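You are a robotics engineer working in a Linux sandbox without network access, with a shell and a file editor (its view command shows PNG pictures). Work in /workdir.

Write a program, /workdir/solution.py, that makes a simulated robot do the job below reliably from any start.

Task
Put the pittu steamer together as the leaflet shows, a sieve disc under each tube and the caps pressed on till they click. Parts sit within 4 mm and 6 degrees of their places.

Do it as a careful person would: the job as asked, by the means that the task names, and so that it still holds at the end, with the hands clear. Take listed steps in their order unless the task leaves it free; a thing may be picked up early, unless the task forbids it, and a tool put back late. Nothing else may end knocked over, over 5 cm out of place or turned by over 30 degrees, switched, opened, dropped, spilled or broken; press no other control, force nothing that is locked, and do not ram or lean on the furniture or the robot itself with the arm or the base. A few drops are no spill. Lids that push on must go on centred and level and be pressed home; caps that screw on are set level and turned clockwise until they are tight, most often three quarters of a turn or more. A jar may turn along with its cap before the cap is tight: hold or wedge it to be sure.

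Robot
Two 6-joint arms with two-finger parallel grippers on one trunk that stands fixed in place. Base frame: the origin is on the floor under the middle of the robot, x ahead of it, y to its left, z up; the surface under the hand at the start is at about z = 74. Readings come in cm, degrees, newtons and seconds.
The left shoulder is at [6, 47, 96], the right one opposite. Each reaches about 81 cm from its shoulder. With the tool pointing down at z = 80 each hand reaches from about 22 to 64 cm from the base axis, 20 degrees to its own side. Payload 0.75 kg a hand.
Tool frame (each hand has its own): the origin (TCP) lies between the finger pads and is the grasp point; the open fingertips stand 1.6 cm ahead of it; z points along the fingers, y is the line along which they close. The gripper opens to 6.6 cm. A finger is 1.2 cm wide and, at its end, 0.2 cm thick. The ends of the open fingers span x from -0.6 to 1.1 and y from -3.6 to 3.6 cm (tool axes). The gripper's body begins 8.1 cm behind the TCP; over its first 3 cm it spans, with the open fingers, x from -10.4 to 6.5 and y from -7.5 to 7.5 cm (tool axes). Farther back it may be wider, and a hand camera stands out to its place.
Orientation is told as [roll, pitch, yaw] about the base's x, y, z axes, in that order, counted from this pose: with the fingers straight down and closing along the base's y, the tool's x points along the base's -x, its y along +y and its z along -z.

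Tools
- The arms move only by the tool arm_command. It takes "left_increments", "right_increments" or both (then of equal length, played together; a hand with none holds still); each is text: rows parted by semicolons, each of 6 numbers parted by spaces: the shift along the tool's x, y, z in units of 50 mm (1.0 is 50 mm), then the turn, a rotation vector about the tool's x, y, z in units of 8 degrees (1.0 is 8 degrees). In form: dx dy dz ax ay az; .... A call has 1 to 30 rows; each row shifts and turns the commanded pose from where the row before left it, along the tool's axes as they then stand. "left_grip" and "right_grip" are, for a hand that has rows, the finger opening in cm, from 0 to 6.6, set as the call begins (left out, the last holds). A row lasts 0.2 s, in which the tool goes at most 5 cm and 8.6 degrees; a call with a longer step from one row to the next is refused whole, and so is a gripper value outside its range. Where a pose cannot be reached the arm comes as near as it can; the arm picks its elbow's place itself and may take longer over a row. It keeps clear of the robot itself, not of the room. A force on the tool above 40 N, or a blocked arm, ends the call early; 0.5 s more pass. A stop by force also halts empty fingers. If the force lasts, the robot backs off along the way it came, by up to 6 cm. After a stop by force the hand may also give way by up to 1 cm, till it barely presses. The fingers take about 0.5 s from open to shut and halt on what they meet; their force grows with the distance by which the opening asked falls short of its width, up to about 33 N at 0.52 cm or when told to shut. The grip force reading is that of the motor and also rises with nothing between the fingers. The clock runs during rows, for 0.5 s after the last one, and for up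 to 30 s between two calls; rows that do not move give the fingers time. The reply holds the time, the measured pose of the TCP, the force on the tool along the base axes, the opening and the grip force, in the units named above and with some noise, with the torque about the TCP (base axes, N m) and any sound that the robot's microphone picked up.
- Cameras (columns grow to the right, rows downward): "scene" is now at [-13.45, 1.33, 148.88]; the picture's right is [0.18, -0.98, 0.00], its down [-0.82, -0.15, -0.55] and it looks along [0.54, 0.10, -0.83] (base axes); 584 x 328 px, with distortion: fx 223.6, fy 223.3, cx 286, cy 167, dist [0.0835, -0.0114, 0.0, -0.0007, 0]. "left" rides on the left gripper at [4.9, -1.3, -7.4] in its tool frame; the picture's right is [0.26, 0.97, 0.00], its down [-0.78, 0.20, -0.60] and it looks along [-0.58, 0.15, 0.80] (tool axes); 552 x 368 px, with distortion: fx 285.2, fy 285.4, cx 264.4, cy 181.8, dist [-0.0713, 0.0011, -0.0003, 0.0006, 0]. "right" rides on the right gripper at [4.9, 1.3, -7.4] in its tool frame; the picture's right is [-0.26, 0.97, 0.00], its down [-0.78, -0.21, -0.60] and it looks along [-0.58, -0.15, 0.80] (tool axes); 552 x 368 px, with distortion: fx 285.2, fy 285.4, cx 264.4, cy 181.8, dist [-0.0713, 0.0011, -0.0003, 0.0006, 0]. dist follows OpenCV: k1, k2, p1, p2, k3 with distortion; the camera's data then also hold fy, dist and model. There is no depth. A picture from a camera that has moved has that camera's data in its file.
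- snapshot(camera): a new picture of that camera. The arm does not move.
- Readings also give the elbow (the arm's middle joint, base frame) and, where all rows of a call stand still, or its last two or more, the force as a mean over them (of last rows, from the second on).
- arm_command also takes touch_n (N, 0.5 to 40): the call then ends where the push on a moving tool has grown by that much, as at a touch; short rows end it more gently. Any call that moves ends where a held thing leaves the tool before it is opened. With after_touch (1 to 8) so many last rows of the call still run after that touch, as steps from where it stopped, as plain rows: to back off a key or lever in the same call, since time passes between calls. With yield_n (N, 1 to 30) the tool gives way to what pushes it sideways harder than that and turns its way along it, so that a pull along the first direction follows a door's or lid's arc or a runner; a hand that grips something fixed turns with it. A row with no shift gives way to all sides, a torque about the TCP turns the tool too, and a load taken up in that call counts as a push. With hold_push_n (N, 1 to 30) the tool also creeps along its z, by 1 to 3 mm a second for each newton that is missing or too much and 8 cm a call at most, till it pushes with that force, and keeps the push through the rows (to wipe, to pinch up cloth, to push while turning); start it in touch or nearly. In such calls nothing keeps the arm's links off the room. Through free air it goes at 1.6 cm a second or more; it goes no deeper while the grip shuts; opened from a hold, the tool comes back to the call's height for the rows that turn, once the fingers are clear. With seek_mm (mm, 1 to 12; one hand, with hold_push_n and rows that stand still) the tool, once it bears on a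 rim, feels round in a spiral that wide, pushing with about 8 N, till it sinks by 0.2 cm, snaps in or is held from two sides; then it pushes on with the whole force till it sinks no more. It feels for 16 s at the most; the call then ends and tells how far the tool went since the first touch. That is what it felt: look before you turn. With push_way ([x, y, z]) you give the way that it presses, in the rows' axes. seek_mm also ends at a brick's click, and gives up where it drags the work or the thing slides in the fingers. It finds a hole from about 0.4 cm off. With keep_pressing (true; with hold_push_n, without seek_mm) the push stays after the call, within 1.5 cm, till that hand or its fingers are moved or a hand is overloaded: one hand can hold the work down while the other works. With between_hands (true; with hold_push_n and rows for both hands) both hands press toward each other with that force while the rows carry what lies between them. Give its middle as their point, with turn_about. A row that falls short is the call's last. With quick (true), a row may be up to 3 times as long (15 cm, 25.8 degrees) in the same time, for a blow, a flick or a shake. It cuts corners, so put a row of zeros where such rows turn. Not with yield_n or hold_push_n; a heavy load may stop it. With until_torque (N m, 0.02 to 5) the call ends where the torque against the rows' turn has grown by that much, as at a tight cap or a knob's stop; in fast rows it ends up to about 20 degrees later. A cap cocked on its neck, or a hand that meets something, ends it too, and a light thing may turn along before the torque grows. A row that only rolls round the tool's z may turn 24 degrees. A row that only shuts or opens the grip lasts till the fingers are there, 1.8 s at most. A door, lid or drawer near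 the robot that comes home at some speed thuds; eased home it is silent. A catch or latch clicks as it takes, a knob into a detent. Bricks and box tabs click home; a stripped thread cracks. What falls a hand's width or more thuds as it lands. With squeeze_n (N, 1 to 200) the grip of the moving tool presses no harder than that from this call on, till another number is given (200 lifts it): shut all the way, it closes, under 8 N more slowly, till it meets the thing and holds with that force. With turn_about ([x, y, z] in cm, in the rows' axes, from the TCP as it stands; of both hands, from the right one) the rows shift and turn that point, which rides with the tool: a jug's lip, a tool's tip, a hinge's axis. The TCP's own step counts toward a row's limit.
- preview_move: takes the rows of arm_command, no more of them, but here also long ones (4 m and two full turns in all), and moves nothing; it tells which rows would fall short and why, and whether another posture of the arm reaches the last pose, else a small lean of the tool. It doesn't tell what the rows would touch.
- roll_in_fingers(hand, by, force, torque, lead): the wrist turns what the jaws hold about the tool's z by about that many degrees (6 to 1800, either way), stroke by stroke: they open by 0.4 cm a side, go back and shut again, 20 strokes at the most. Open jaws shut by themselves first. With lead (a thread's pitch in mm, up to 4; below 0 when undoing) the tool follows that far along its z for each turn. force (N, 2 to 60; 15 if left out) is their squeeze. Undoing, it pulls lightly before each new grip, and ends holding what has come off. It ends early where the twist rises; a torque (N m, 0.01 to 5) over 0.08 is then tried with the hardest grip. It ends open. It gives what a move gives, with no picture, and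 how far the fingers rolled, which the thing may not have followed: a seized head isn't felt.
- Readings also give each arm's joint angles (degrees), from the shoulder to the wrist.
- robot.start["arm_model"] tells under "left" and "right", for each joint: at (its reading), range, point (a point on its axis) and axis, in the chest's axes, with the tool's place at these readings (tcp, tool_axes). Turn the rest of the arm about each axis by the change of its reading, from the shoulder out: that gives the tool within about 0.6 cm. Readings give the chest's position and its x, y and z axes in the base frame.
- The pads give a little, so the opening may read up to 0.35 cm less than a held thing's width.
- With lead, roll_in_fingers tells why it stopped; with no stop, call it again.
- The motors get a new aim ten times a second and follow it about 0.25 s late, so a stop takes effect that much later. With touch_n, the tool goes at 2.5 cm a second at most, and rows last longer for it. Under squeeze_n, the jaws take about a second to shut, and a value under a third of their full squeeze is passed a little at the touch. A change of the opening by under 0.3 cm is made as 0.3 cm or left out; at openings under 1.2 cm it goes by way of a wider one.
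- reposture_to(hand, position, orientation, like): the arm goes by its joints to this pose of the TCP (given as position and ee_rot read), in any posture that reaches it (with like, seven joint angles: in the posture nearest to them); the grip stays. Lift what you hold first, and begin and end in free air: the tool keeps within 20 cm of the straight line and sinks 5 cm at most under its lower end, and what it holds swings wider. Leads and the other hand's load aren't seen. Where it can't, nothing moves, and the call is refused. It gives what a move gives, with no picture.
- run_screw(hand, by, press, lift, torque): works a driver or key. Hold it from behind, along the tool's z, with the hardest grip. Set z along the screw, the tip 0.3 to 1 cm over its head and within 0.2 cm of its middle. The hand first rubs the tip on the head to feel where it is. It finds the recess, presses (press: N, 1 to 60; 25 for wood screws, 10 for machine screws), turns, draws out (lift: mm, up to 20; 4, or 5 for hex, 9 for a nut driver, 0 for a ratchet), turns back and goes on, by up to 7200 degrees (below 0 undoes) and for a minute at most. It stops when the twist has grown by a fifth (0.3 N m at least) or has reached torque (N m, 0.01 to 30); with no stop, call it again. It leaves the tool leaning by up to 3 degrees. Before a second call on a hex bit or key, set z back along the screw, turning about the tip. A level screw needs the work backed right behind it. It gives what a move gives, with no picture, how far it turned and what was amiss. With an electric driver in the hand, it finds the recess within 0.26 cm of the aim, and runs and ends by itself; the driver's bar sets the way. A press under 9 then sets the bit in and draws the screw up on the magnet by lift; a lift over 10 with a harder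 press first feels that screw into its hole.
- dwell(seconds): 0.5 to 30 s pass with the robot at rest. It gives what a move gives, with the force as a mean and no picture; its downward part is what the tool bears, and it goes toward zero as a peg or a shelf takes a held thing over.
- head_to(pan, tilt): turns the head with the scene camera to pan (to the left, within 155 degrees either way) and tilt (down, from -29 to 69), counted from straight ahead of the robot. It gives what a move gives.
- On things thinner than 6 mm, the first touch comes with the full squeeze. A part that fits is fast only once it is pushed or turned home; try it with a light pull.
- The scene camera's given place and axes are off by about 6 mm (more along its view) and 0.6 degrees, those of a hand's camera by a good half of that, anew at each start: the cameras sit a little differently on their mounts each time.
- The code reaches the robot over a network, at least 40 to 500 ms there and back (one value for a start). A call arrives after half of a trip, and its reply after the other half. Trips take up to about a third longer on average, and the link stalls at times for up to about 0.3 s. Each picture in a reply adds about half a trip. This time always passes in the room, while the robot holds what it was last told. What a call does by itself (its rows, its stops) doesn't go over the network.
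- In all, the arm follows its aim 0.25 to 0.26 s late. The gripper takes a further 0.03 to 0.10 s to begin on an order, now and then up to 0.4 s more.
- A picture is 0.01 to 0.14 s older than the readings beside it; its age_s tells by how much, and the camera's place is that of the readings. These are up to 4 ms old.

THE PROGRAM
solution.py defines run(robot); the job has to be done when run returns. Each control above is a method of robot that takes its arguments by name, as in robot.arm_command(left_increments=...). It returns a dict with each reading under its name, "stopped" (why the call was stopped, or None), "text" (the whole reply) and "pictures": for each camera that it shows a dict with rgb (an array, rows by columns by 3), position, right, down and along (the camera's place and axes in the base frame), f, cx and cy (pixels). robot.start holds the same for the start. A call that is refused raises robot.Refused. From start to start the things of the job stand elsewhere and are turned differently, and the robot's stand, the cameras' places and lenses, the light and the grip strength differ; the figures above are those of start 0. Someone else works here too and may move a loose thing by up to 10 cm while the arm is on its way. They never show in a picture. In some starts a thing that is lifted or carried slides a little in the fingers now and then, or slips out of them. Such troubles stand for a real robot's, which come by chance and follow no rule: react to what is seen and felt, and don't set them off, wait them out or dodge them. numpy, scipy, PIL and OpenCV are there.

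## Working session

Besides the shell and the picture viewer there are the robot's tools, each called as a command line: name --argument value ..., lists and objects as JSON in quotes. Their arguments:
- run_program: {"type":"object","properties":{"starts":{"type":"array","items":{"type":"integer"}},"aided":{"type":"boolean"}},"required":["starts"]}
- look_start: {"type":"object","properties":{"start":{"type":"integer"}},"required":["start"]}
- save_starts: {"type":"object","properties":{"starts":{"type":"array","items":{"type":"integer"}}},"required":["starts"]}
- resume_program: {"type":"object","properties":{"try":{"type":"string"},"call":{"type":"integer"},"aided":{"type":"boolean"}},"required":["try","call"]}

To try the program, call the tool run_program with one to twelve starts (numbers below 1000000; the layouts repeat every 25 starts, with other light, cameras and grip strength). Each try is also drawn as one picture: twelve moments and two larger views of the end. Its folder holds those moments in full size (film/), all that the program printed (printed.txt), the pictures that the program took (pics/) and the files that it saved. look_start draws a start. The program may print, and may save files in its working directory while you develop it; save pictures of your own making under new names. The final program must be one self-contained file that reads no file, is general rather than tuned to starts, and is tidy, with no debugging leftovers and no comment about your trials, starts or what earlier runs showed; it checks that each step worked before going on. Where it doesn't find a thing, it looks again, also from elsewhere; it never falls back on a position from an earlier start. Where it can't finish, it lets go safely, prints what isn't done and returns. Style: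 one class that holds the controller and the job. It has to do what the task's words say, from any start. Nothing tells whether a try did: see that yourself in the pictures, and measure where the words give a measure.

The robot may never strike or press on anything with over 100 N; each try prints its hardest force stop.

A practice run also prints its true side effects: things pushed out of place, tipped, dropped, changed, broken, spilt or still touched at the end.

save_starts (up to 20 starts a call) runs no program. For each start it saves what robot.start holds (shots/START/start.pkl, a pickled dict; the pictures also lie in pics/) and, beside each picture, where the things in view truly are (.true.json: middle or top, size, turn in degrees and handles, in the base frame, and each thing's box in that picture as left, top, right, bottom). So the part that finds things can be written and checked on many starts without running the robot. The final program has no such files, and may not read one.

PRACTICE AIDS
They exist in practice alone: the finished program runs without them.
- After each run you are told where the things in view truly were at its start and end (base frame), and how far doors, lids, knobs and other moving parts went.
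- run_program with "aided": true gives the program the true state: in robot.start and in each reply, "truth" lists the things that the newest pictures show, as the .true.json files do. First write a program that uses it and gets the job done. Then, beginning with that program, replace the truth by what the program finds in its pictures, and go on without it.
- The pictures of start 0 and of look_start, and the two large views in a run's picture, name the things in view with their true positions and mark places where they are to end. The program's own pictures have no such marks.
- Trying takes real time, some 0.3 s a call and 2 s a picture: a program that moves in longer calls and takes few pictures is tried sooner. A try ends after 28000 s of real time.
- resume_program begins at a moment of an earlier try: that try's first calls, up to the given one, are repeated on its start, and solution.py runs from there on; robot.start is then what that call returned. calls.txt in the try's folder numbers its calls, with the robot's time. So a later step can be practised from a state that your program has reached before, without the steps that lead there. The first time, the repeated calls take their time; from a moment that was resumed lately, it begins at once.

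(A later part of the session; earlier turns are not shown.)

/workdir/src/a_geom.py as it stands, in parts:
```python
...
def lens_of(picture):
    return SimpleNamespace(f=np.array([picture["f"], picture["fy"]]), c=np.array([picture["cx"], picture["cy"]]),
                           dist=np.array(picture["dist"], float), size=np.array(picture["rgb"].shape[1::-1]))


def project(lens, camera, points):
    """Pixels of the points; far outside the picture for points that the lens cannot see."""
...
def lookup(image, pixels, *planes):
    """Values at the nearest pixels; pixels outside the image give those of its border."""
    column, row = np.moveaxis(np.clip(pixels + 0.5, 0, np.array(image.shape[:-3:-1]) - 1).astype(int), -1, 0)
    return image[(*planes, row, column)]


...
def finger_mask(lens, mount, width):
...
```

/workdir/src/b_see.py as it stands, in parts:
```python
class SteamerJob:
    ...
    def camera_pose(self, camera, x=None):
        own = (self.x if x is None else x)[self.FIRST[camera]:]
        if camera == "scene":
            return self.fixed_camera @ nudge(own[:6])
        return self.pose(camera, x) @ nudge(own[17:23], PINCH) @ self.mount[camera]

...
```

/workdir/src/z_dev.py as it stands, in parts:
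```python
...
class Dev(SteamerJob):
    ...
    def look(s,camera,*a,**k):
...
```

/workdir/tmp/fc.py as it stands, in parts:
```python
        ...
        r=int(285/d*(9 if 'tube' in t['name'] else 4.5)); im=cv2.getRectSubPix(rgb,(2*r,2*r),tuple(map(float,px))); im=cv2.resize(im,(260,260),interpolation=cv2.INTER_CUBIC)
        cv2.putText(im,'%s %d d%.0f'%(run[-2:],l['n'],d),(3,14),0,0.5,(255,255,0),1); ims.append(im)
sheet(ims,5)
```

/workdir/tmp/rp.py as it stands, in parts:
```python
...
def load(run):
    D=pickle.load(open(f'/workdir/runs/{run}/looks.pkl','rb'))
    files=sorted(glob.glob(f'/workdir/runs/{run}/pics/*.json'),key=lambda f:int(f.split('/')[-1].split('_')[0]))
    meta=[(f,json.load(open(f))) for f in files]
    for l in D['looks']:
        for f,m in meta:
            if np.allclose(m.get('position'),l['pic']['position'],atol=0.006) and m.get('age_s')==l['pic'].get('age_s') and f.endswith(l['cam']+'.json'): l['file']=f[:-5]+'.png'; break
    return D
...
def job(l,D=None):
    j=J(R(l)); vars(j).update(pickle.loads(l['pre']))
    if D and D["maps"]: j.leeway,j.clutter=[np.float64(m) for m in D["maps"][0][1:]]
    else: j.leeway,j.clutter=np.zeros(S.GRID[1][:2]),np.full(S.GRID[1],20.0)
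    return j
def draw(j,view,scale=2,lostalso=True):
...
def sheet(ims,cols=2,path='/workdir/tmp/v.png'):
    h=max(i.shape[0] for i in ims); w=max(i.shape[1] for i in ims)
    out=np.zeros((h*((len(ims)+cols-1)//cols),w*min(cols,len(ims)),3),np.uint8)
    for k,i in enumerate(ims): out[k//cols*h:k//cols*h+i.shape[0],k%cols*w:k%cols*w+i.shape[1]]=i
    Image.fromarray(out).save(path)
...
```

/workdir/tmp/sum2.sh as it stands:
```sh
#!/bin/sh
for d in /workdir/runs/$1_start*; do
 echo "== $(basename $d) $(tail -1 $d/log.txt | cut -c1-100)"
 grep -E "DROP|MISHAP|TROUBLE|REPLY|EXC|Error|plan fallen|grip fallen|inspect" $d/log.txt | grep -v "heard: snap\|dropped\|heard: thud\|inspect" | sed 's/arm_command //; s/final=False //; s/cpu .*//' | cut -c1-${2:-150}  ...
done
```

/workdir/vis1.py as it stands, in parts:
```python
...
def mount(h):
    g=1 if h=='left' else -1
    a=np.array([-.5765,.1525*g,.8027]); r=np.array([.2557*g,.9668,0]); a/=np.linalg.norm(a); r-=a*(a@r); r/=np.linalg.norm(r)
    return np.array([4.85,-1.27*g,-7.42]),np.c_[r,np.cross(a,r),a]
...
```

run_program --starts '[75,77,80,81,82,85,87,89,91,92]' --aided true

```text
start 75: the program ran to its end; ended at 2170 s after 726 calls; force stops 0; side effects: none; picture: runs/020_start75/film.png
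truly, at the start (base frame, cm): steamer pot middle [42.7, 12.3, 78.4], turned 88.0 degrees; steamer lid middle [54.1, 33.3, 77.0], turned 175.0 degrees; valve weight middle [39.6, 30.1, 75.2], turned 85.0 degrees; sieve disc middle [28.7, -4.8, 75.2], turned 174.0 degrees; pittu tube middle [60.1, 12.6, 80.2], turned -156.0 degrees; sieve disc middle [58.0, -25.6, 75.2], turned -60.0 degrees; pittu tube middle [57.6, -3.3, 80.2], turned 174.0 degrees; sieve disc middle [29.3, -26.9, 75.2], turned -120.0 degrees; pittu tube middle [56.0, -15.5, 80.2], turned 51.0 degrees; tube cap middle [46.5, -4.8, 75.7], turned 79.0 degrees; tube cap middle [38.2, -7.0, 75.7], turned 86.0 degrees; tube cap middle [39.9, -16.0, 75.7], turned 33.0 degrees; brass cockerel middle [36.0, -32.9, 77.4], turned -90.0 degrees; ribbed stem middle [34.0, -40.0, 76.1], turned 90.0 degrees
truly, at the end (base frame, cm): steamer pot middle [42.8, 12.3, 78.4], turned 88.0 degrees; steamer lid middle [42.9, 12.2, 85.0], turned 147.0 degrees; valve weight middle [42.9, 12.2, 88.0], turned 67.0 degrees; pittu tube middle [40.6, 16.8, 89.6], turned -119.0 degrees; pittu tube middle [40.1, 8.0, 89.6], turned -151.0 degrees; pittu tube middle [48.0, 11.9, 89.6], turned 102.0 degrees; tube cap middle [40.6, 16.8, 96.4], turned 92.0 degrees; tube cap middle [48.0, 11.9, 96.4], turned -40.0 degrees; tube cap middle [40.1, 8.0, 96.4], turned -7.0 degrees; bulbous stem middle [34.0, -47.0, 76.8], turned 90.0 degrees; ribbed stem middle [34.0, -40.0, 76.1], turned 90.0 degrees; brass cockerel middle [36.0, -32.9, 77.4], turned -90.0 degrees; lamp foot middle [44.0, -61.0, 83.1], turned 90.0 degrees; five-armed crown middle [49.1, -41.5, 75.1], turned -90.0 degrees; oil cup middle [34.0, -75.0, 75.1],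 turned 90.0 degrees
The steamer is put together.
cpu 775

start 77: the program ran to its end; ended at 2828 s after 695 calls; force stops 0; side effects: none; picture: runs/020_start77/film.png
truly, at the start (base frame, cm): steamer pot middle [44.2, 10.2, 78.4], turned 88.0 degrees; steamer lid middle [51.9, 34.6, 77.0], turned 59.0 degrees; valve weight middle [27.1, 5.7, 75.2], turned 176.0 degrees; sieve disc middle [39.6, -5.5, 75.2], turned 81.0 degrees; pittu tube middle [60.2, -3.7, 80.2], turned 39.0 degrees; sieve disc middle [34.9, -14.5, 75.2], turned -125.0 degrees; pittu tube middle [61.1, -16.8, 80.2], turned 59.0 degrees; sieve disc middle [30.9, -21.7, 75.2], turned 90.0 degrees; pittu tube middle [71.9, -24.9, 80.2], turned 54.0 degrees; tube cap middle [50.4, -11.1, 75.7], turned -87.0 degrees; tube cap middle [24.4, -6.2, 75.7], turned -80.0 degrees; tube cap middle [43.7, -21.6, 75.7], turned 171.0 degrees; brass cockerel middle [36.0, -32.9, 77.4], turned -90.0 degrees; ribbed stem middle [34.0, -40.0, 76.1], turned 90.0 degrees; bulbous stem middle [34.0, -47.0, 76.8], turned 90.0 degrees; five-armed crown middle [49.1, -41.5, 75.1], turned -90.0 degrees
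truly, at the end (base frame, cm): steamer pot middle [44.2, 10.2, 78.4], turned 88.0 degrees; steamer lid middle [44.1, 10.3, 85.0], turned 34.0 degrees; valve weight middle [44.1, 10.3, 88.0], turned -165.0 degrees; sieve disc middle [49.1, 10.7, 84.4], turned 128.0 degrees; pittu tube middle [60.2, -3.7, 80.2], turned 39.0 degrees; sieve disc middle [37.1, 11.4, 84.4], turned -170.0 degrees; pittu tube middle [61.1, -16.8, 80.2], turned 59.0 degrees; sieve disc middle [41.8, 5.7, 84.4], turned 110.0 degrees; pittu tube middle [71.9, -24.9, 80.2], turned 54.0 degrees; tube cap middle [50.4, -11.1, 75.7], turned -87.0 degrees; tube cap middle [24.4, -6.2, 75.7], turned -80.0 degrees; tube cap middle [43.7, -21.6, 75.7], turned 171.0 degrees; bulbous stem middle [34.0, -47.0, 76.8], turned 90.0 degrees; ribbed stem middle [34.0, -40.0, 76.1], turned 90.0 degrees; brass cockerel middle [36.0, -32.9, 77.4], turned -90.0 degrees; lamp foot middle [44.0, -61.0, 83.1], turned 90.0 degrees
Stopped, because a disc was not found. Not in place: disc, tube, tube, tube, cap, cap, cap.
cpu 1599

start 80: the program ran to its end; ended at 1204 s after 503 calls; force stops 0; side effects: none; picture: runs/020_start80/film.png
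truly, at the start (base frame, cm): steamer pot middle [43.7, 27.0, 78.4], turned 91.0 degrees; steamer lid middle [47.8, 48.4, 77.0], turned -170.0 degrees; valve weight middle [28.5, 37.2, 75.2], turned 54.0 degrees; sieve disc middle [58.4, 25.0, 75.2], turned -66.0 degrees; pittu tube middle [28.6, 11.8, 80.2], turned -63.0 degrees; sieve disc middle [36.1, -6.6, 75.2], turned 161.0 degrees; pittu tube middle [43.4, 10.4, 80.2], turned -53.0 degrees; sieve disc middle [54.4, 2.0, 75.2], turned 162.0 degrees; pittu tube middle [62.7, -15.5, 80.2], turned 116.0 degrees; tube cap middle [56.0, -5.9, 75.7], turned -93.0 degrees; tube cap middle [45.1, 0.8, 75.7], turned 94.0 degrees; tube cap middle [48.4, -9.8, 75.7], turned 88.0 degrees; brass cockerel middle [36.0, -17.9, 77.4], turned -90.0 degrees; ribbed stem middle [34.0, -25.0, 76.1], turned 90.0 degrees; five-armed crown middle [49.1, -26.5, 75.1], turned -90.0 degrees; bulbous stem middle [34.0, -32.0, 76.8], turned 90.0 degrees
truly, at the end (base frame, cm): steamer pot middle [41.7, 23.4, 78.4], turned 93.0 degrees; steamer lid middle [41.6, 23.3, 85.0], turned 175.0 degrees; valve weight middle [41.6, 23.3, 88.0], turned 43.0 degrees; pittu tube middle [46.2, 25.5, 89.6], turned -34.0 degrees; pittu tube middle [41.2, 18.1, 89.6], turned -48.0 degrees; pittu tube middle [37.4, 26.2, 89.6], turned 119.0 degrees; tube cap middle [37.4, 26.2, 96.4], turned -64.0 degrees; tube cap middle [41.2, 18.1, 96.4], turned 105.0 degrees; tube cap middle [46.2, 25.5, 96.4], turned 127.0 degrees; lamp foot middle [44.0, -46.0, 83.1], turned 90.0 degrees; bulbous stem middle [34.0, -32.0, 76.8], turned 90.0 degrees; oil cup middle [34.0, -60.0, 75.1], turned 90.0 degrees; oil cup middle [44.4, -60.0, 75.1], turned 90.0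 degrees; ribbed stem middle [34.0, -25.0, 76.1], turned 90.0 degrees; oil cup middle [39.2, -67.6, 75.1], turned 90.0 degrees; oil cup middle [54.8, -60.0, 75.1], turned 90.0 degrees
The steamer is put together.
cpu 358

start 81: the program ran to its end; ended at 1479 s after 610 calls; force stops 0; side effects: none; picture: runs/020_start81/film.png
truly, at the start (base frame, cm): steamer pot middle [44.0, 9.5, 78.4], turned 90.0 degrees; steamer lid middle [47.4, 36.2, 77.0], turned 160.0 degrees; valve weight middle [31.6, 21.5, 75.2], turned -98.0 degrees; sieve disc middle [37.7, -4.7, 75.2], turned 110.0 degrees; pittu tube middle [60.6, 6.4, 80.2], turned 162.0 degrees; sieve disc middle [30.2, 13.4, 75.2], turned -91.0 degrees; pittu tube middle [47.7, -27.2, 80.2], turned -111.0 degrees; sieve disc middle [32.1, -23.8, 75.2], turned 72.0 degrees; pittu tube middle [25.6, -4.0, 80.2], turned 32.0 degrees; tube cap middle [42.0, -14.4, 75.7], turned -45.0 degrees; tube cap middle [61.1, -8.6, 75.7], turned -42.0 degrees; tube cap middle [52.0, -12.9, 75.7], turned -177.0 degrees; brass cockerel middle [36.0, -32.9, 77.4], turned -90.0 degrees; ribbed stem middle [34.0, -40.0, 76.1], turned 90.0 degrees; bulbous stem middle [34.0, -47.0, 76.8], turned 90.0 degrees; five-armed crown middle [49.1, -41.5, 75.1], turned -90.0 degrees
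truly, at the end (base frame, cm): steamer pot middle [44.0, 9.4, 78.4], turned 90.0 degrees; steamer lid middle [44.1, 9.4, 85.0], turned 150.0 degrees; valve weight middle [44.1, 9.4, 88.0], turned -68.0 degrees; pittu tube middle [49.3, 9.4, 89.6], turned 158.0 degrees; pittu tube middle [41.5, 13.8, 89.6], turned -43.0 degrees; pittu tube middle [41.6, 5.0, 89.6], turned 52.0 degrees; tube cap middle [49.3, 9.4, 96.4], turned -126.0 degrees; tube cap middle [41.5, 13.8, 96.4], turned 1.0 degrees; tube cap middle [41.6, 5.0, 96.4], turned -150.0 degrees; bulbous stem middle [34.0, -47.0, 76.8], turned 90.0 degrees; ribbed stem middle [34.0, -40.0, 76.1], turned 90.0 degrees; brass cockerel middle [36.0, -32.9, 77.4], turned -90.0 degrees; lamp foot middle [44.0, -61.0, 83.1], turned 90.0 degrees; five-armed crown middle [49.1, -41.5, 75.1], turned -90.0 degrees; oil cup middle [34.0, -75.0, 75.1], turned 90.0 degrees; oil cup middle [44.4, -75.0, 75.1], turned 90.0 degrees
The steamer is put together.
cpu 482

start 82: the program ran to its end; ended at 2433 s after 558 calls; force stops 0; side effects: none; picture: runs/020_start82/film.png
truly, at the start (base frame, cm): steamer pot middle [42.4, 9.1, 78.4], turned 87.0 degrees; steamer lid middle [50.1, 30.7, 77.0], turned -7.0 degrees; valve weight middle [59.4, 17.4, 75.2], turned 60.0 degrees; sieve disc middle [27.3, 0.7, 75.2], turned 59.0 degrees; pittu tube middle [59.9, 3.6, 80.2], turned -69.0 degrees; sieve disc middle [33.7, -15.8, 75.2], turned -168.0 degrees; pittu tube middle [60.1, -14.0, 80.2], turned 1.0 degrees; sieve disc middle [41.8, -21.2, 75.2], turned -180.0 degrees; pittu tube middle [72.8, -21.7, 80.2], turned 46.0 degrees; tube cap middle [35.4, -7.3, 75.7], turned 99.0 degrees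; tube cap middle [48.6, -10.3, 75.7], turned 109.0 degrees; tube cap middle [51.3, -26.5, 75.7], turned 163.0 degrees; brass cockerel middle [36.0, -32.9, 77.4], turned -90.0 degrees; ribbed stem middle [34.0, -40.0, 76.1], turned 90.0 degrees; bulbous stem middle [34.0, -47.0, 76.8], turned 90.0 degrees; five-armed crown middle [49.1, -41.5, 75.1], turned -90.0 degrees
truly, at the end (base frame, cm): steamer pot middle [42.4, 9.1, 78.4], turned 87.0 degrees; steamer lid middle [42.4, 9.2, 85.0], turned -63.0 degrees; valve weight middle [48.1, 11.9, 84.6], turned -15.0 degrees; sieve disc middle [27.3, 0.7, 75.2], turned 59.0 degrees; pittu tube middle [59.9, 3.6, 80.2], turned -69.0 degrees; sieve disc middle [33.7, -15.8, 75.2], turned -168.0 degrees; pittu tube middle [60.1, -14.0, 80.2], turned 1.0 degrees; sieve disc middle [41.8, -21.2, 75.2], turned -180.0 degrees; pittu tube middle [72.8, -21.7, 80.2], turned 46.0 degrees; tube cap middle [35.4, -7.3, 75.7], turned 99.0 degrees; tube cap middle [48.6, -10.3, 75.7], turned 109.0 degrees; tube cap middle [51.3, -26.5, 75.7], turned 163.0 degrees; bulbous stem middle [34.0, -47.0, 76.8], turned 90.0 degrees; ribbed stem middle [34.0, -40.0, 76.1], turned 90.0 degrees; brass cockerel middle [36.0, -32.9, 77.4], turned -90.0 degrees; lamp foot middle [44.0, -61.0, 83.1], turned 90.0 degrees
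Stopped, because a valve was not found. Not in place: valve, disc, disc, disc, tube, tube, tube, cap, cap, cap.
cpu 1357

start 85: the program ran to its end; ended at 2190 s after 676 calls; force stops 0; side effects: none; picture: runs/020_start85/film.png
truly, at the start (base frame, cm): steamer pot middle [41.6, 21.6, 78.4], turned 87.0 degrees; steamer lid middle [56.1, 45.0, 77.0], turned -162.0 degrees; valve weight middle [40.2, 36.5, 75.2], turned -179.0 degrees; sieve disc middle [59.3, -13.2, 75.2], turned 145.0 degrees; pittu tube middle [53.4, -1.6, 80.2], turned 152.0 degrees; sieve disc middle [29.0, -15.3, 75.2], turned -102.0 degrees; pittu tube middle [63.1, 7.5, 80.2], turned -138.0 degrees; sieve disc middle [42.8, 0.3, 75.2], turned -74.0 degrees; pittu tube middle [61.8, -3.7, 80.2], turned -10.0 degrees; tube cap middle [61.3, 23.8, 75.7], turned -63.0 degrees; tube cap middle [29.7, 4.7, 75.7], turned -157.0 degrees; tube cap middle [46.0, -13.1, 75.7], turned 61.0 degrees; brass cockerel middle [36.0, -22.9, 77.4], turned -90.0 degrees; ribbed stem middle [34.0, -30.0, 76.1], turned 90.0 degrees; five-armed crown middle [49.1, -31.5, 75.1], turned -90.0 degrees; bulbous stem middle [34.0, -37.0, 76.8], turned 90.0 degrees
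truly, at the end (base frame, cm): steamer pot middle [41.5, 21.7, 78.4], turned 87.0 degrees; steamer lid middle [41.4, 21.8, 85.0], turned 165.0 degrees; valve weight middle [41.4, 21.8, 88.0], turned -149.0 degrees; sieve disc middle [40.1, 16.9, 84.4], turned 105.0 degrees; pittu tube middle [53.4, -1.6, 80.2], turned 152.0 degrees; pittu tube middle [43.6, 5.0, 80.2], turned -149.0 degrees; sieve disc middle [46.4, 23.0, 84.4], turned -38.0 degrees; pittu tube middle [61.8, -3.7, 80.2], turned -10.0 degrees; tube cap middle [59.4, 30.9, 75.7], turned -57.0 degrees; tube cap middle [29.7, 4.7, 75.7], turned -157.0 degrees; tube cap middle [46.0, -13.1, 75.7], turned 61.0 degrees; bulbous stem middle [34.0, -37.0, 76.8], turned 90.0 degrees; lamp foot middle [44.0, -51.0, 83.1], turned 90.0 degrees; ribbed stem middle [34.0, -30.0, 76.1], turned 90.0 degrees; oil cup middle [34.0, -65.0, 75.1], turned 90.0 degrees; oil cup middle [44.4, -65.0, 75.1], turned 90.0 degrees
truly, parts that move: light switch rocker turns from -7 (shut) to 7 (open) degrees: 7 at the start, 7 to 7 on the way, 7 at the end
Stopped, because no hand can reach a disc. Not in place: valve, disc, tube, tube, tube, cap, cap, cap.
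cpu 1063

start 87: the program ran to its end; ended at 2260 s after 491 calls; force stops 0; side effects: none; picture: runs/020_start87/film.png
truly, at the start (base frame, cm): steamer pot middle [45.8, 11.0, 78.4], turned 93.0 degrees; steamer lid middle [42.5, 33.7, 77.0], turned 164.0 degrees; valve weight middle [28.9, 14.5, 75.2], turned 72.0 degrees; sieve disc middle [28.7, 1.5, 75.2], turned 110.0 degrees; pittu tube middle [57.6, -27.0, 80.2], turned -111.0 degrees; sieve disc middle [31.3, -13.5, 75.2], turned -12.0 degrees; pittu tube middle [63.2, 6.2, 80.2], turned -26.0 degrees; sieve disc middle [39.4, -14.1, 75.2], turned 167.0 degrees; pittu tube middle [56.2, -7.8, 80.2], turned 24.0 degrees; tube cap middle [39.2, -5.0, 75.7], turned 70.0 degrees; tube cap middle [55.4, -18.7, 75.7], turned 85.0 degrees; tube cap middle [41.6, -23.5, 75.7], turned -52.0 degrees; brass cockerel middle [36.0, -32.9, 77.4], turned -90.0 degrees; ribbed stem middle [34.0, -40.0, 76.1], turned 90.0 degrees; five-armed crown middle [49.1, -41.5, 75.1], turned -90.0 degrees; bulbous stem middle [34.0, -47.0, 76.8], turned 90.0 degrees
truly, at the end (base frame, cm): steamer pot middle [45.8, 11.0, 78.4], turned 93.0 degrees; steamer lid middle [45.7, 11.0, 85.0], turned 158.0 degrees; valve weight middle [45.7, 11.0, 88.0], turned 85.0 degrees; sieve disc middle [38.4, 7.4, 84.4], turned 131.0 degrees; pittu tube middle [57.6, -27.0, 80.2], turned -111.0 degrees; sieve disc middle [40.5, -11.0, 75.1], turned 13.0 degrees; pittu tube middle [63.2, 6.2, 80.2], turned -26.0 degrees; sieve disc middle [39.6, -14.2, 75.2], turned 166.0 degrees; pittu tube middle [56.2, -7.8, 80.2], turned 24.0 degrees; tube cap middle [32.3, 0.3, 75.7], turned 72.0 degrees; tube cap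 middle [55.4, -18.7, 75.7], turned 85.0 degrees; tube cap middle [41.6, -23.5, 75.7], turned -52.0 degrees; bulbous stem middle [34.0, -47.0, 76.8], turned 90.0 degrees; ribbed stem middle [34.0, -40.0, 76.1], turned 90.0 degrees; brass cockerel middle [36.0, -32.9, 77.4], turned -90.0 degrees; lamp foot middle [44.0, -61.0, 83.1], turned 90.0 degrees
truly, parts that move: light switch rocker turns from -7 (shut) to 7 (open) degrees: 7 at the start, 7 to 7 on the way, 7 at the end
Stopped, because the fallen disc is not where it was. Not in place: disc, disc, disc, tube, tube, tube, cap, cap, cap.
cpu 1320

start 89: the program ran to its end; ended at 859 s after 412 calls; force stops 0; side effects: none; picture: runs/020_start89/film.png
truly, at the start (base frame, cm): steamer pot middle [38.0, 25.1, 78.4], turned 98.0 degrees; steamer lid middle [50.3, 47.4, 77.0], turned -87.0 degrees; valve weight middle [30.4, 51.1, 75.2], turned 71.0 degrees; sieve disc middle [32.6, 10.1, 75.2], turned 101.0 degrees; pittu tube middle [58.8, 11.3, 80.2], turned 6.0 degrees; sieve disc middle [27.3, -2.2, 75.2], turned -155.0 degrees; pittu tube middle [60.1, 2.9, 80.2], turned -175.0 degrees; sieve disc middle [35.7, 1.6, 75.2], turned 113.0 degrees; pittu tube middle [66.5, -12.1, 80.2], turned 132.0 degrees; tube cap middle [54.1, 20.3, 75.7], turned 90.0 degrees; tube cap middle [51.0, 2.1, 75.7], turned -51.0 degrees; tube cap middle [55.7, -9.8, 75.7], turned 90.0 degrees; brass cockerel middle [36.0, -17.9, 77.4], turned -90.0 degrees; ribbed stem middle [34.0, -25.0, 76.1], turned 90.0 degrees; bulbous stem middle [34.0, -32.0, 76.8], turned 90.0 degrees; five-armed crown middle [49.1, -26.5, 75.1], turned -90.0 degrees
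truly, at the end (base frame, cm): steamer pot middle [38.0, 25.1, 78.4], turned 98.0 degrees; steamer lid middle [38.0, 25.2, 85.0], turned -77.0 degrees; valve weight middle [38.0, 25.2, 88.0], turned 27.0 degrees; pittu tube middle [42.9, 26.4, 89.6], turned 6.0 degrees; pittu tube middle [36.5, 20.3, 89.6], turned -179.0 degrees; pittu tube middle [34.5, 28.9, 89.6], turned -179.0 degrees; tube cap middle [42.9, 26.4, 96.4], turned 90.0 degrees; tube cap middle [36.5, 20.3, 96.4], turned -47.0 degrees; tube cap middle [34.5, 28.9, 96.4], turned 123.0 degrees; lamp foot middle [44.0, -46.0, 83.1], turned 90.0 degrees; bulbous stem middle [34.0, -32.0, 76.8], turned 90.0 degrees; oil cup middle [34.0, -60.0, 75.1], turned 90.0 degrees; oil cup middle [44.4, -60.0, 75.1], turned 90.0 degrees; oil cup middle [39.2, -67.6, 75.1], turned 90.0 degrees; ribbed stem middle [34.0, -25.0, 76.1], turned 90.0 degrees; oil cup middle [54.8, -60.0, 75.1], turned 90.0 degrees
The steamer is put together.
cpu 189

start 91: the program ran to its end; ended at 1577 s after 485 calls; force stops 0; side effects: none; picture: runs/020_start91/film.png
truly, at the start (base frame, cm): steamer pot middle [41.9, 10.7, 78.4], turned 80.0 degrees; steamer lid middle [50.6, 34.4, 77.0], turned -18.0 degrees; valve weight middle [29.7, 30.7, 75.2], turned -113.0 degrees; sieve disc middle [26.0, -14.2, 75.2], turned 171.0 degrees; pittu tube middle [59.8, 4.8, 80.2], turned 71.0 degrees; sieve disc middle [36.5, -7.8, 75.2], turned 50.0 degrees; pittu tube middle [48.7, -6.4, 80.2], turned 6.0 degrees; sieve disc middle [42.7, -20.9, 75.2], turned 168.0 degrees; pittu tube middle [64.2, -19.3, 80.2], turned 21.0 degrees; tube cap middle [59.1, 17.5, 75.7], turned -83.0 degrees; tube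 cap middle [51.5, -19.5, 75.7], turned -5.0 degrees; tube cap middle [58.4, -5.2, 75.7], turned -129.0 degrees; brass cockerel middle [36.0, -32.9, 77.4], turned -90.0 degrees; ribbed stem middle [34.0, -40.0, 76.1], turned 90.0 degrees; five-armed crown middle [49.1, -41.5, 75.1], turned -90.0 degrees; bulbous stem middle [34.0, -47.0, 76.8], turned 90.0 degrees
truly, at the end (base frame, cm): steamer pot middle [41.9, 10.7, 78.4], turned 80.0 degrees; steamer lid middle [41.8, 10.8, 85.0], turned -59.0 degrees; valve weight middle [41.7, 10.7, 88.0], turned -125.0 degrees; sieve disc middle [33.5, 9.5, 84.4], turned -128.0 degrees; pittu tube middle [59.8, 4.8, 80.2], turned 71.0 degrees; sieve disc middle [41.8, 5.8, 84.4], turned 47.0 degrees; pittu tube middle [48.7, -6.4, 80.2], turned 6.0 degrees; sieve disc middle [46.2, 13.3, 84.4], turned -111.0 degrees; pittu tube middle [64.2, -19.3, 80.2], turned 21.0 degrees; tube cap middle [53.7, 25.8, 75.7], turned -77.0 degrees; tube cap middle [51.5, -19.5, 75.7], turned -5.0 degrees; tube cap middle [58.4, -5.2, 75.7], turned -129.0 degrees; bulbous stem middle [34.0, -47.0, 76.8], turned 90.0 degrees; ribbed stem middle [34.0, -40.0, 76.1], turned 90.0 degrees; brass cockerel middle [36.0, -32.9, 77.4], turned -90.0 degrees; lamp foot middle [44.0, -61.0, 83.1], turned 90.0 degrees
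Stopped, because no hand can reach a disc. Not in place: valve, disc, tube, tube, tube, cap, cap, cap.
cpu 752

start 92: the program ran to its end; ended at 1684 s after 669 calls; force stops 0; side effects: none; picture: runs/020_start92/film.png
truly, at the start (base frame, cm): steamer pot middle [47.3, 20.6, 78.4], turned 84.0 degrees; steamer lid middle [47.0, 44.2, 77.0], turned 76.0 degrees; valve weight middle [31.3, 33.1, 75.2], turned 31.0 degrees; sieve disc middle [30.5, -0.8, 75.2], turned 109.0 degrees; pittu tube middle [51.9, -7.5, 80.2], turned -5.0 degrees; sieve disc middle [30.8, 13.8, 75.2], turned 140.0 degrees; pittu tube middle [62.7, -15.0, 80.2], turned 17.0 degrees; sieve disc middle [26.7, -14.5, 75.2], turned -60.0 degrees; pittu tube middle [39.5, 4.1, 80.2], turned -177.0 degrees; tube cap middle [43.5, -16.9, 75.7], turned -82.0 degrees; tube cap middle [62.0, 1.1, 75.7], turned 134.0 degrees; tube cap middle [49.5, 5.5, 75.7], turned -169.0 degrees; brass cockerel middle [36.0, -22.9, 77.4], turned -90.0 degrees; ribbed stem middle [34.0, -30.0, 76.1], turned 90.0 degrees; bulbous stem middle [34.0, -37.0, 76.8], turned 90.0 degrees; five-armed crown middle [49.1, -31.5, 75.1], turned -90.0 degrees
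truly, at the end (base frame, cm): steamer pot middle [47.3, 20.6, 78.4], turned 84.0 degrees; steamer lid middle [47.3, 20.7, 85.0], turned 48.0 degrees; valve weight middle [47.3, 20.6, 88.0], turned 29.0 degrees; pittu tube middle [46.2, 15.7, 89.6], turned 25.0 degrees; pittu tube middle [43.5, 24.1, 89.6], turned 65.0 degrees; pittu tube middle [52.1, 22.2, 89.6], turned -164.0 degrees; tube cap middle [52.1, 22.2, 96.4], turned -32.0 degrees; tube cap middle [43.5, 24.1, 96.4], turned 152.0 degrees; tube cap middle [46.2, 15.7, 96.4], turned -164.0 degrees; bulbous stem middle [34.0, -37.0, 76.8], turned 90.0 degrees; lamp foot middle [44.0, -51.0, 83.1], turned 90.0 degrees; ribbed stem middle [34.0, -30.0, 76.1], turned 90.0 degrees; oil cup middle [34.0, -65.0, 75.1], turned 90.0 degrees; oil cup middle [44.4, -65.0, 75.1], turned 90.0 degrees; brass cockerel middle [36.0, -22.9, 77.4], turned -90.0 degrees; five-armed crown middle [49.1, -31.5, 75.1], turned -90.0 degrees
The steamer is put together.
cpu 660
```

```bash
cd /workdir; sh tmp/sum2.sh 020 140 16
```

```text
== 020_start75 726 DONE
355 DROP cap [41.63 -2.69 96.22] from pot 14.9
399 plan fallen cap cost=37.4 right tilt=-138 [32.2 -8.9 76.4] sw-49 sl-138 r0 [32.  -4.  76.7] sw30 sl-138 r0 
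406 grip fallen cap 5.49 33.1 [0.29 0.72 0.36 0.17 0.15 0.25] [0.23 0.62 0.39 0.12 0.12 0.31]
417 plan fallen cap cost=11.7 right tilt=-82 [30.8 -4.2 76.4] sw67 sl-137 r0 [32.  -4.  76.7] sw65 sl-45 r0 
422 MISHAP the fallen cap is not where it was
428 plan fallen cap cost=11.8 right tilt=-84 [30.8 -4.3 76.4] sw65 sl-139 r0 [32.  -4.  76.7] sw65 sl-45 r0 
431 MISHAP the fallen cap is not where it was
437 plan fallen cap cost=11.9 right tilt=-84 [30.8 -4.2 76.4] sw66 sl-139 r0 [32.  -4.  76.7] sw65 sl-45 r0 
444 grip fallen cap 5.51 32.4 [0.29 0.72 0.36 0.17 0.15 0.25] [0.22 0.68 0.39 0.12 0.12 0.33]
522 DROP cap [ 40.42   7.2  100.01] from pot 5.9
529 MISHAP the cap is not where it was
543 plan fallen cap cost=10.5 left tilt=102 [34.2  2.4 76.4] sw-72 sl137 r0 [ 36.  -16.   76.7] sw-15 sl45 r0 
552 grip fallen cap 5.57 32.8 [0.31 0.78 0.44 0.17 0.14 0.25] [0.22 0.73 0.39 0.12 0.14 0.31]
628 MISHAP the cap is not where it was
662 DROP cap [ 32.14   5.91 100.84] from pot 13.1
== 020_start77 695 FAILED
120 DROP disc [42.51 11.95 92.76] from pot 2.8
145 DROP disc [38.22 12.15 90.37] from pot 6.9
283 DROP disc [40.6  -9.72 76.88] from pot 21.2
313 TROUBLE a disc was not found
== 020_start80 503 DONE
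244 DROP tube [28.    8.35 79.98] from pot 20.5
262 DROP tube [32.66 18.32 88.48] from pot 10.4
271 plan fallen tube cost=13.5 right tilt=120 [28.  15.3 76.6] sw-39 sl90 r20 [ 32.  -12.   80.6] sw45 sl180 r0 
277 MISHAP the fallen tube is not where it was
319 plan fallen tube cost=13.5 left tilt=-61 [28.  15.3 76.6] sw88 sl-91 r-20 [32.  44.  80.6] sw0 sl-0 r0 
328 grip fallen tube 5.23 32.9 [0.24 0.77 0.34 0.13 0.16 0.23] [0.25 0.66 0.34 0.1  0.1  0.25]
== 020_start81 610 DONE
 41 MISHAP the lid is not where it was
336 DROP cap [35.88 -8.47 91.62] from pot 19.9
350 plan fallen cap cost=7.6 right tilt=-88 [36.2 -7.1 76.4] sw35 sl-138 r0 [ 36.  -16.   76.7] sw0 sl-45 r0 
357 grip fallen cap 5.49 29.7 [0.24 0.8  0.36 0.13 0.16 0.22] [0.34 0.7  0.33 0.13 0.12 0.29]
446 DROP cap [41.37 12.01 99.16] from pot 4.0
459 plan fallen cap cost=37.7 left tilt=-117 [31.1 10.2 76.4] sw46 sl-137 r0 [ 32.  -12.   76.7] sw0 sl-137 r0 
467 grip fallen cap 5.55 29.9 [0.24 0.8  0.38 0.13 0.13 0.27] [0.34 0.66 0.3  0.13 0.12 0.24]
482 plan fallen cap cost=9.2 right tilt=98 [ 32.2 -12.3  76.4] sw64 sl138 r0 [ 32.  -12.   76.7] sw45 sl45 r0 
489 grip fallen cap 5.53 30.3 [0.24 0.77 0.4  0.14 0.14 0.26] [0.34 0.66 0.3  0.13 0.12 0.24]
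== 020_start82 558 FAILED
 73 DROP valve [44.41  9.53 94.63] from pot 2.0
172 TROUBLE a valve was not found
== 020_start85 676 FAILED
 49   REPLY stopped in row 3 (left hand): the held thing left the tool; the commanded pose is now the measured one stopped in row 3 (left ha
 49 MISHAP the left arm was stopped: stopped in row 3 (left hand): the held thing left the tool; the commanded pose is now the measured one
159 DROP disc [34.46 13.95 88.29] from pot 11.4
324 DROP disc [37.84  9.97 88.34] from pot 13.4
364 DROP disc [37.19 11.62 88.66] from pot 12.2
582 TROUBLE no hand can reach a disc
== 020_start87 491 FAILED
 97 DROP disc [39.95  7.51 91.41] from pot 7.1
180 DROP disc [38.69 -7.86 80.58] from pot 20.4
225 plan fallen disc cost=16.5 right tilt=-90 [ 41.1 -10.4  75.9] sw5 sl-130 r-10 [ 32.  -20.   76.1] sw-30 sl-45 r0 
230 MISHAP the fallen disc is not where it was
299 plan fallen disc cost=17.4 right tilt=-85 [ 41.1 -10.3  75.9] sw2 sl-130 r-20 [ 32.  -20.   76.1] sw15 sl-45 r0 
302 MISHAP the fallen disc is not where it was
369 plan fallen disc cost=13.8 left tilt=-82 [69.7 18.9 75.9] sw26 sl-127 r0 [48.  32.  76.1] sw0 sl-45 r0 
373 MISHAP the fallen disc is not where it was
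441 plan fallen disc cost=16.5 left tilt=-87 [69.8 16.  75.9] sw28 sl-127 r10 [48.  32.  76.1] sw0 sl-45 r0 
445 MISHAP the fallen disc is not where it was
483 plan fallen disc cost=15.2 right tilt=-90 [ 41.1 -10.4  75.9] sw4 sl-130 r-10 [ 32.  -20.   76.1] sw15 sl-45 r0 
488 MISHAP the fallen disc is not where it was
== 020_start89 412 DONE
 65 MISHAP the valve is not where it was
== 020_start91 485 FAILED
 41 MISHAP the lid is not where it was
173 DROP disc [32.26  2.97 87.09] from pot 12.7
215 DROP disc [33.93  9.63 88.93] from pot 8.3
394 TROUBLE no hand can reach a disc
== 020_start92 669 DONE
132 DROP disc [43.2  14.44 88.98] from pot 7.2
174 DROP disc [39.41 12.08 90.04] from pot 11.3
223 TROUBLE no hand can reach a disc
268 plan fallen disc cost=48.2 left tilt=-95 [68.6 15.5 75.9] sw23 sl-130 r10 [60.  36.  76.2] sw-30 sl-130 r0 
271 MISHAP the fallen disc is not where it was
367 DROP disc [42.83 23.08 91.98] from pot 5.0
```

```bash
cd /workdir/tmp; cat > fe.py <<'E'
"""crops round a world point: fe.py RUN x y z r nmin nmax [count]"""
import sys; from rp import *
ims=[]; A=sys.argv[1:]
while A:
    run=A[0]; x,y,z,R,n0,n1,cnt=map(float,A[1:8]); A=A[8:]; D=load(run); c=[]; P=np.array([x,y,z])
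    for l in D['looks']:
        if l['cam']=='scene' or 'file' not in l or not n0<=l['n']<=n1: continue
        j=job(l,D); cam=j.camera_pose(l['cam']); rgb=np.array(Image.open(l['file']).convert('RGB')); lens=S.lens_of(dict(l['pic'],rgb=rgb)); px=S.project(lens,cam,P)
        if 30<px[0]<520 and 30<px[1]<330 and not S.lookup(S.finger_mask(lens,j.mount[l['cam']],l['reading'][l['cam']+'_width']),px): c.append((np.linalg.norm(cam[:3,3]-P),l,px,rgb))
    c.sort(key=lambda a:a[0]); cnt=int(cnt)
    T=[t for t in (c[0][1]['truth'] or []) if np.linalg.norm(P-t['centre'])<3] if c else []
    print(run,len(c),[(t['name'],t['centre'],t['tilt']) for t in T])
    for d,l,px,rgb in c[:2*cnt:2]:
        r=int(285/d*R); im=cv2.getRectSubPix(rgb,(2*r,2*r),tuple(map(float,px))); im=cv2.resize(im,(260,260),interpolation=cv2.INTER_CUBIC)
        cv2.putText(im,'%s %d d%.0f'%(run[-2:],l['n'],d),(3,14),0,0.5,(255,255,0),1); ims.append(im)
sheet(ims,5)
E
python3 fe.py 020_start77 37.1 11.4 84.4 5 146 280 3 020_start91 33.5 9.5 84.4 5 216 400 2 020_start82 48.1 11.9 84.6 4 74 200 3 020_start87 38.4 7.4 84.4 5 98 200 2 020_start87 40.5 -11 75.1 5 181 310 3 020_start87 69.7 18.9 75.9 7 330 375 2 020_start92 68.6 15.5 75.9 7 225 272 2; grep -h ODD ../runs/020_start85/log.txt ../runs/020_start92/log.txt | sed 's/.*ODD//' | uniq -c | head
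```

```text
020_start77 16 [('sieve disc', [37.1, 11.4, 84.4], 0)]
020_start91 15 [('sieve disc', [33.6, 9.4, 84.4], 0)]
020_start82 25 [('valve weight', [48.1, 11.9, 84.6], 142)]
020_start87 17 [('sieve disc', [38.4, 7.4, 84.4], 0)]
020_start87 26 [('sieve disc', [40.5, -11.0, 75.1], 130)]
020_start87 10 []
020_start92 13 []
```

View /workdir/tmp/v.png

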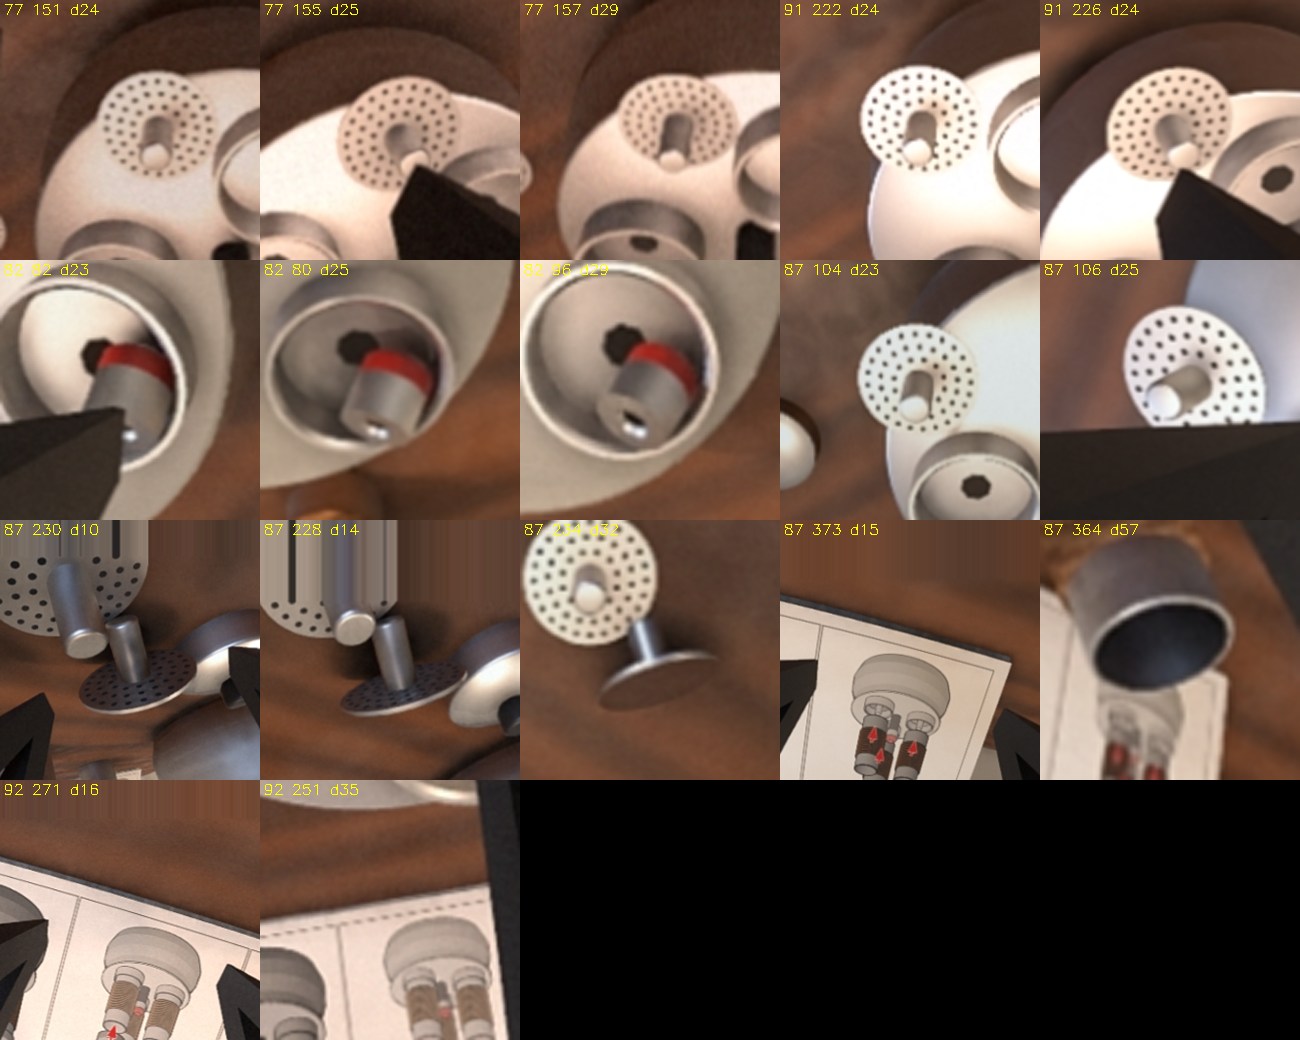

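```bash
cd /workdir/tmp; grep -h -B3 "MISHAP the \(fallen\|cap\)" ../runs/020_start75/log.txt ../runs/020_start80/log.txt | grep -v true | cut -c1-150; OMP_NUM_THREADS=1 python3 - <<'E'
from rp import *
ims=[]
for run,ns in (('020_start75',(422,431,529,628)),('020_start80',(277,)),('020_start87',(230,))):
    D=load(run)
    for n in ns:
        l=min(D['looks'],key=lambda l:abs(l['n']-n)); j=job(l,D); j.verbose=False; j.discover=lambda *a:None
        v=j.look(l['cam']); ims.append(draw(j,v,0.8))
sheet(ims,3)
E
```

```text
422 fit fallen cap 0.41/0.9
422 MISHAP the fallen cap is not where it was
--
428 travel right [12.7, 1.0] short 0 top 101.81 19
431 fit fallen cap 0.44/0.8
431 MISHAP the fallen cap is not where it was
--
526 travel left [8.4, 4.6] short 0 top 108.59 5
529 fit lid 0.66/0.2 valve 0.72/1.0 tube 0.73/0.3 tube 0.83/0.1 tube 0.84/0.9 cap 1.00/0.9 cap 0.98/0.8 cap 0.50/0.8
529 MISHAP the cap is not where it was
--
533 fit lid 0.61/0.3 valve 0.71/1.0 tube 0.78/0.4 tube 0.93/0.1 tube 0.78/0.9 cap 1.00/0.8 cap 0.98/0.5 cap 0.38/0.8
533 fit lid 0.62/0.3 valve 0.72/1.0 tube 0.77/0.4 tube 0.93/0.1 tube 0.78/0.9 cap 1.00/0.8 cap 0.98/0.5
533 MISHAP the cap is not where it was
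--
628 fit cap 0.00/0.9
628   LOST ['cap']
628 MISHAP the cap is not where it was
--
277 try fallen tube [28.12 15.35 76.58] [-0.86 -0.52  0.  ] 0
277   LOST ['fallen tube']
277 MISHAP the fallen tube is not where it was
```

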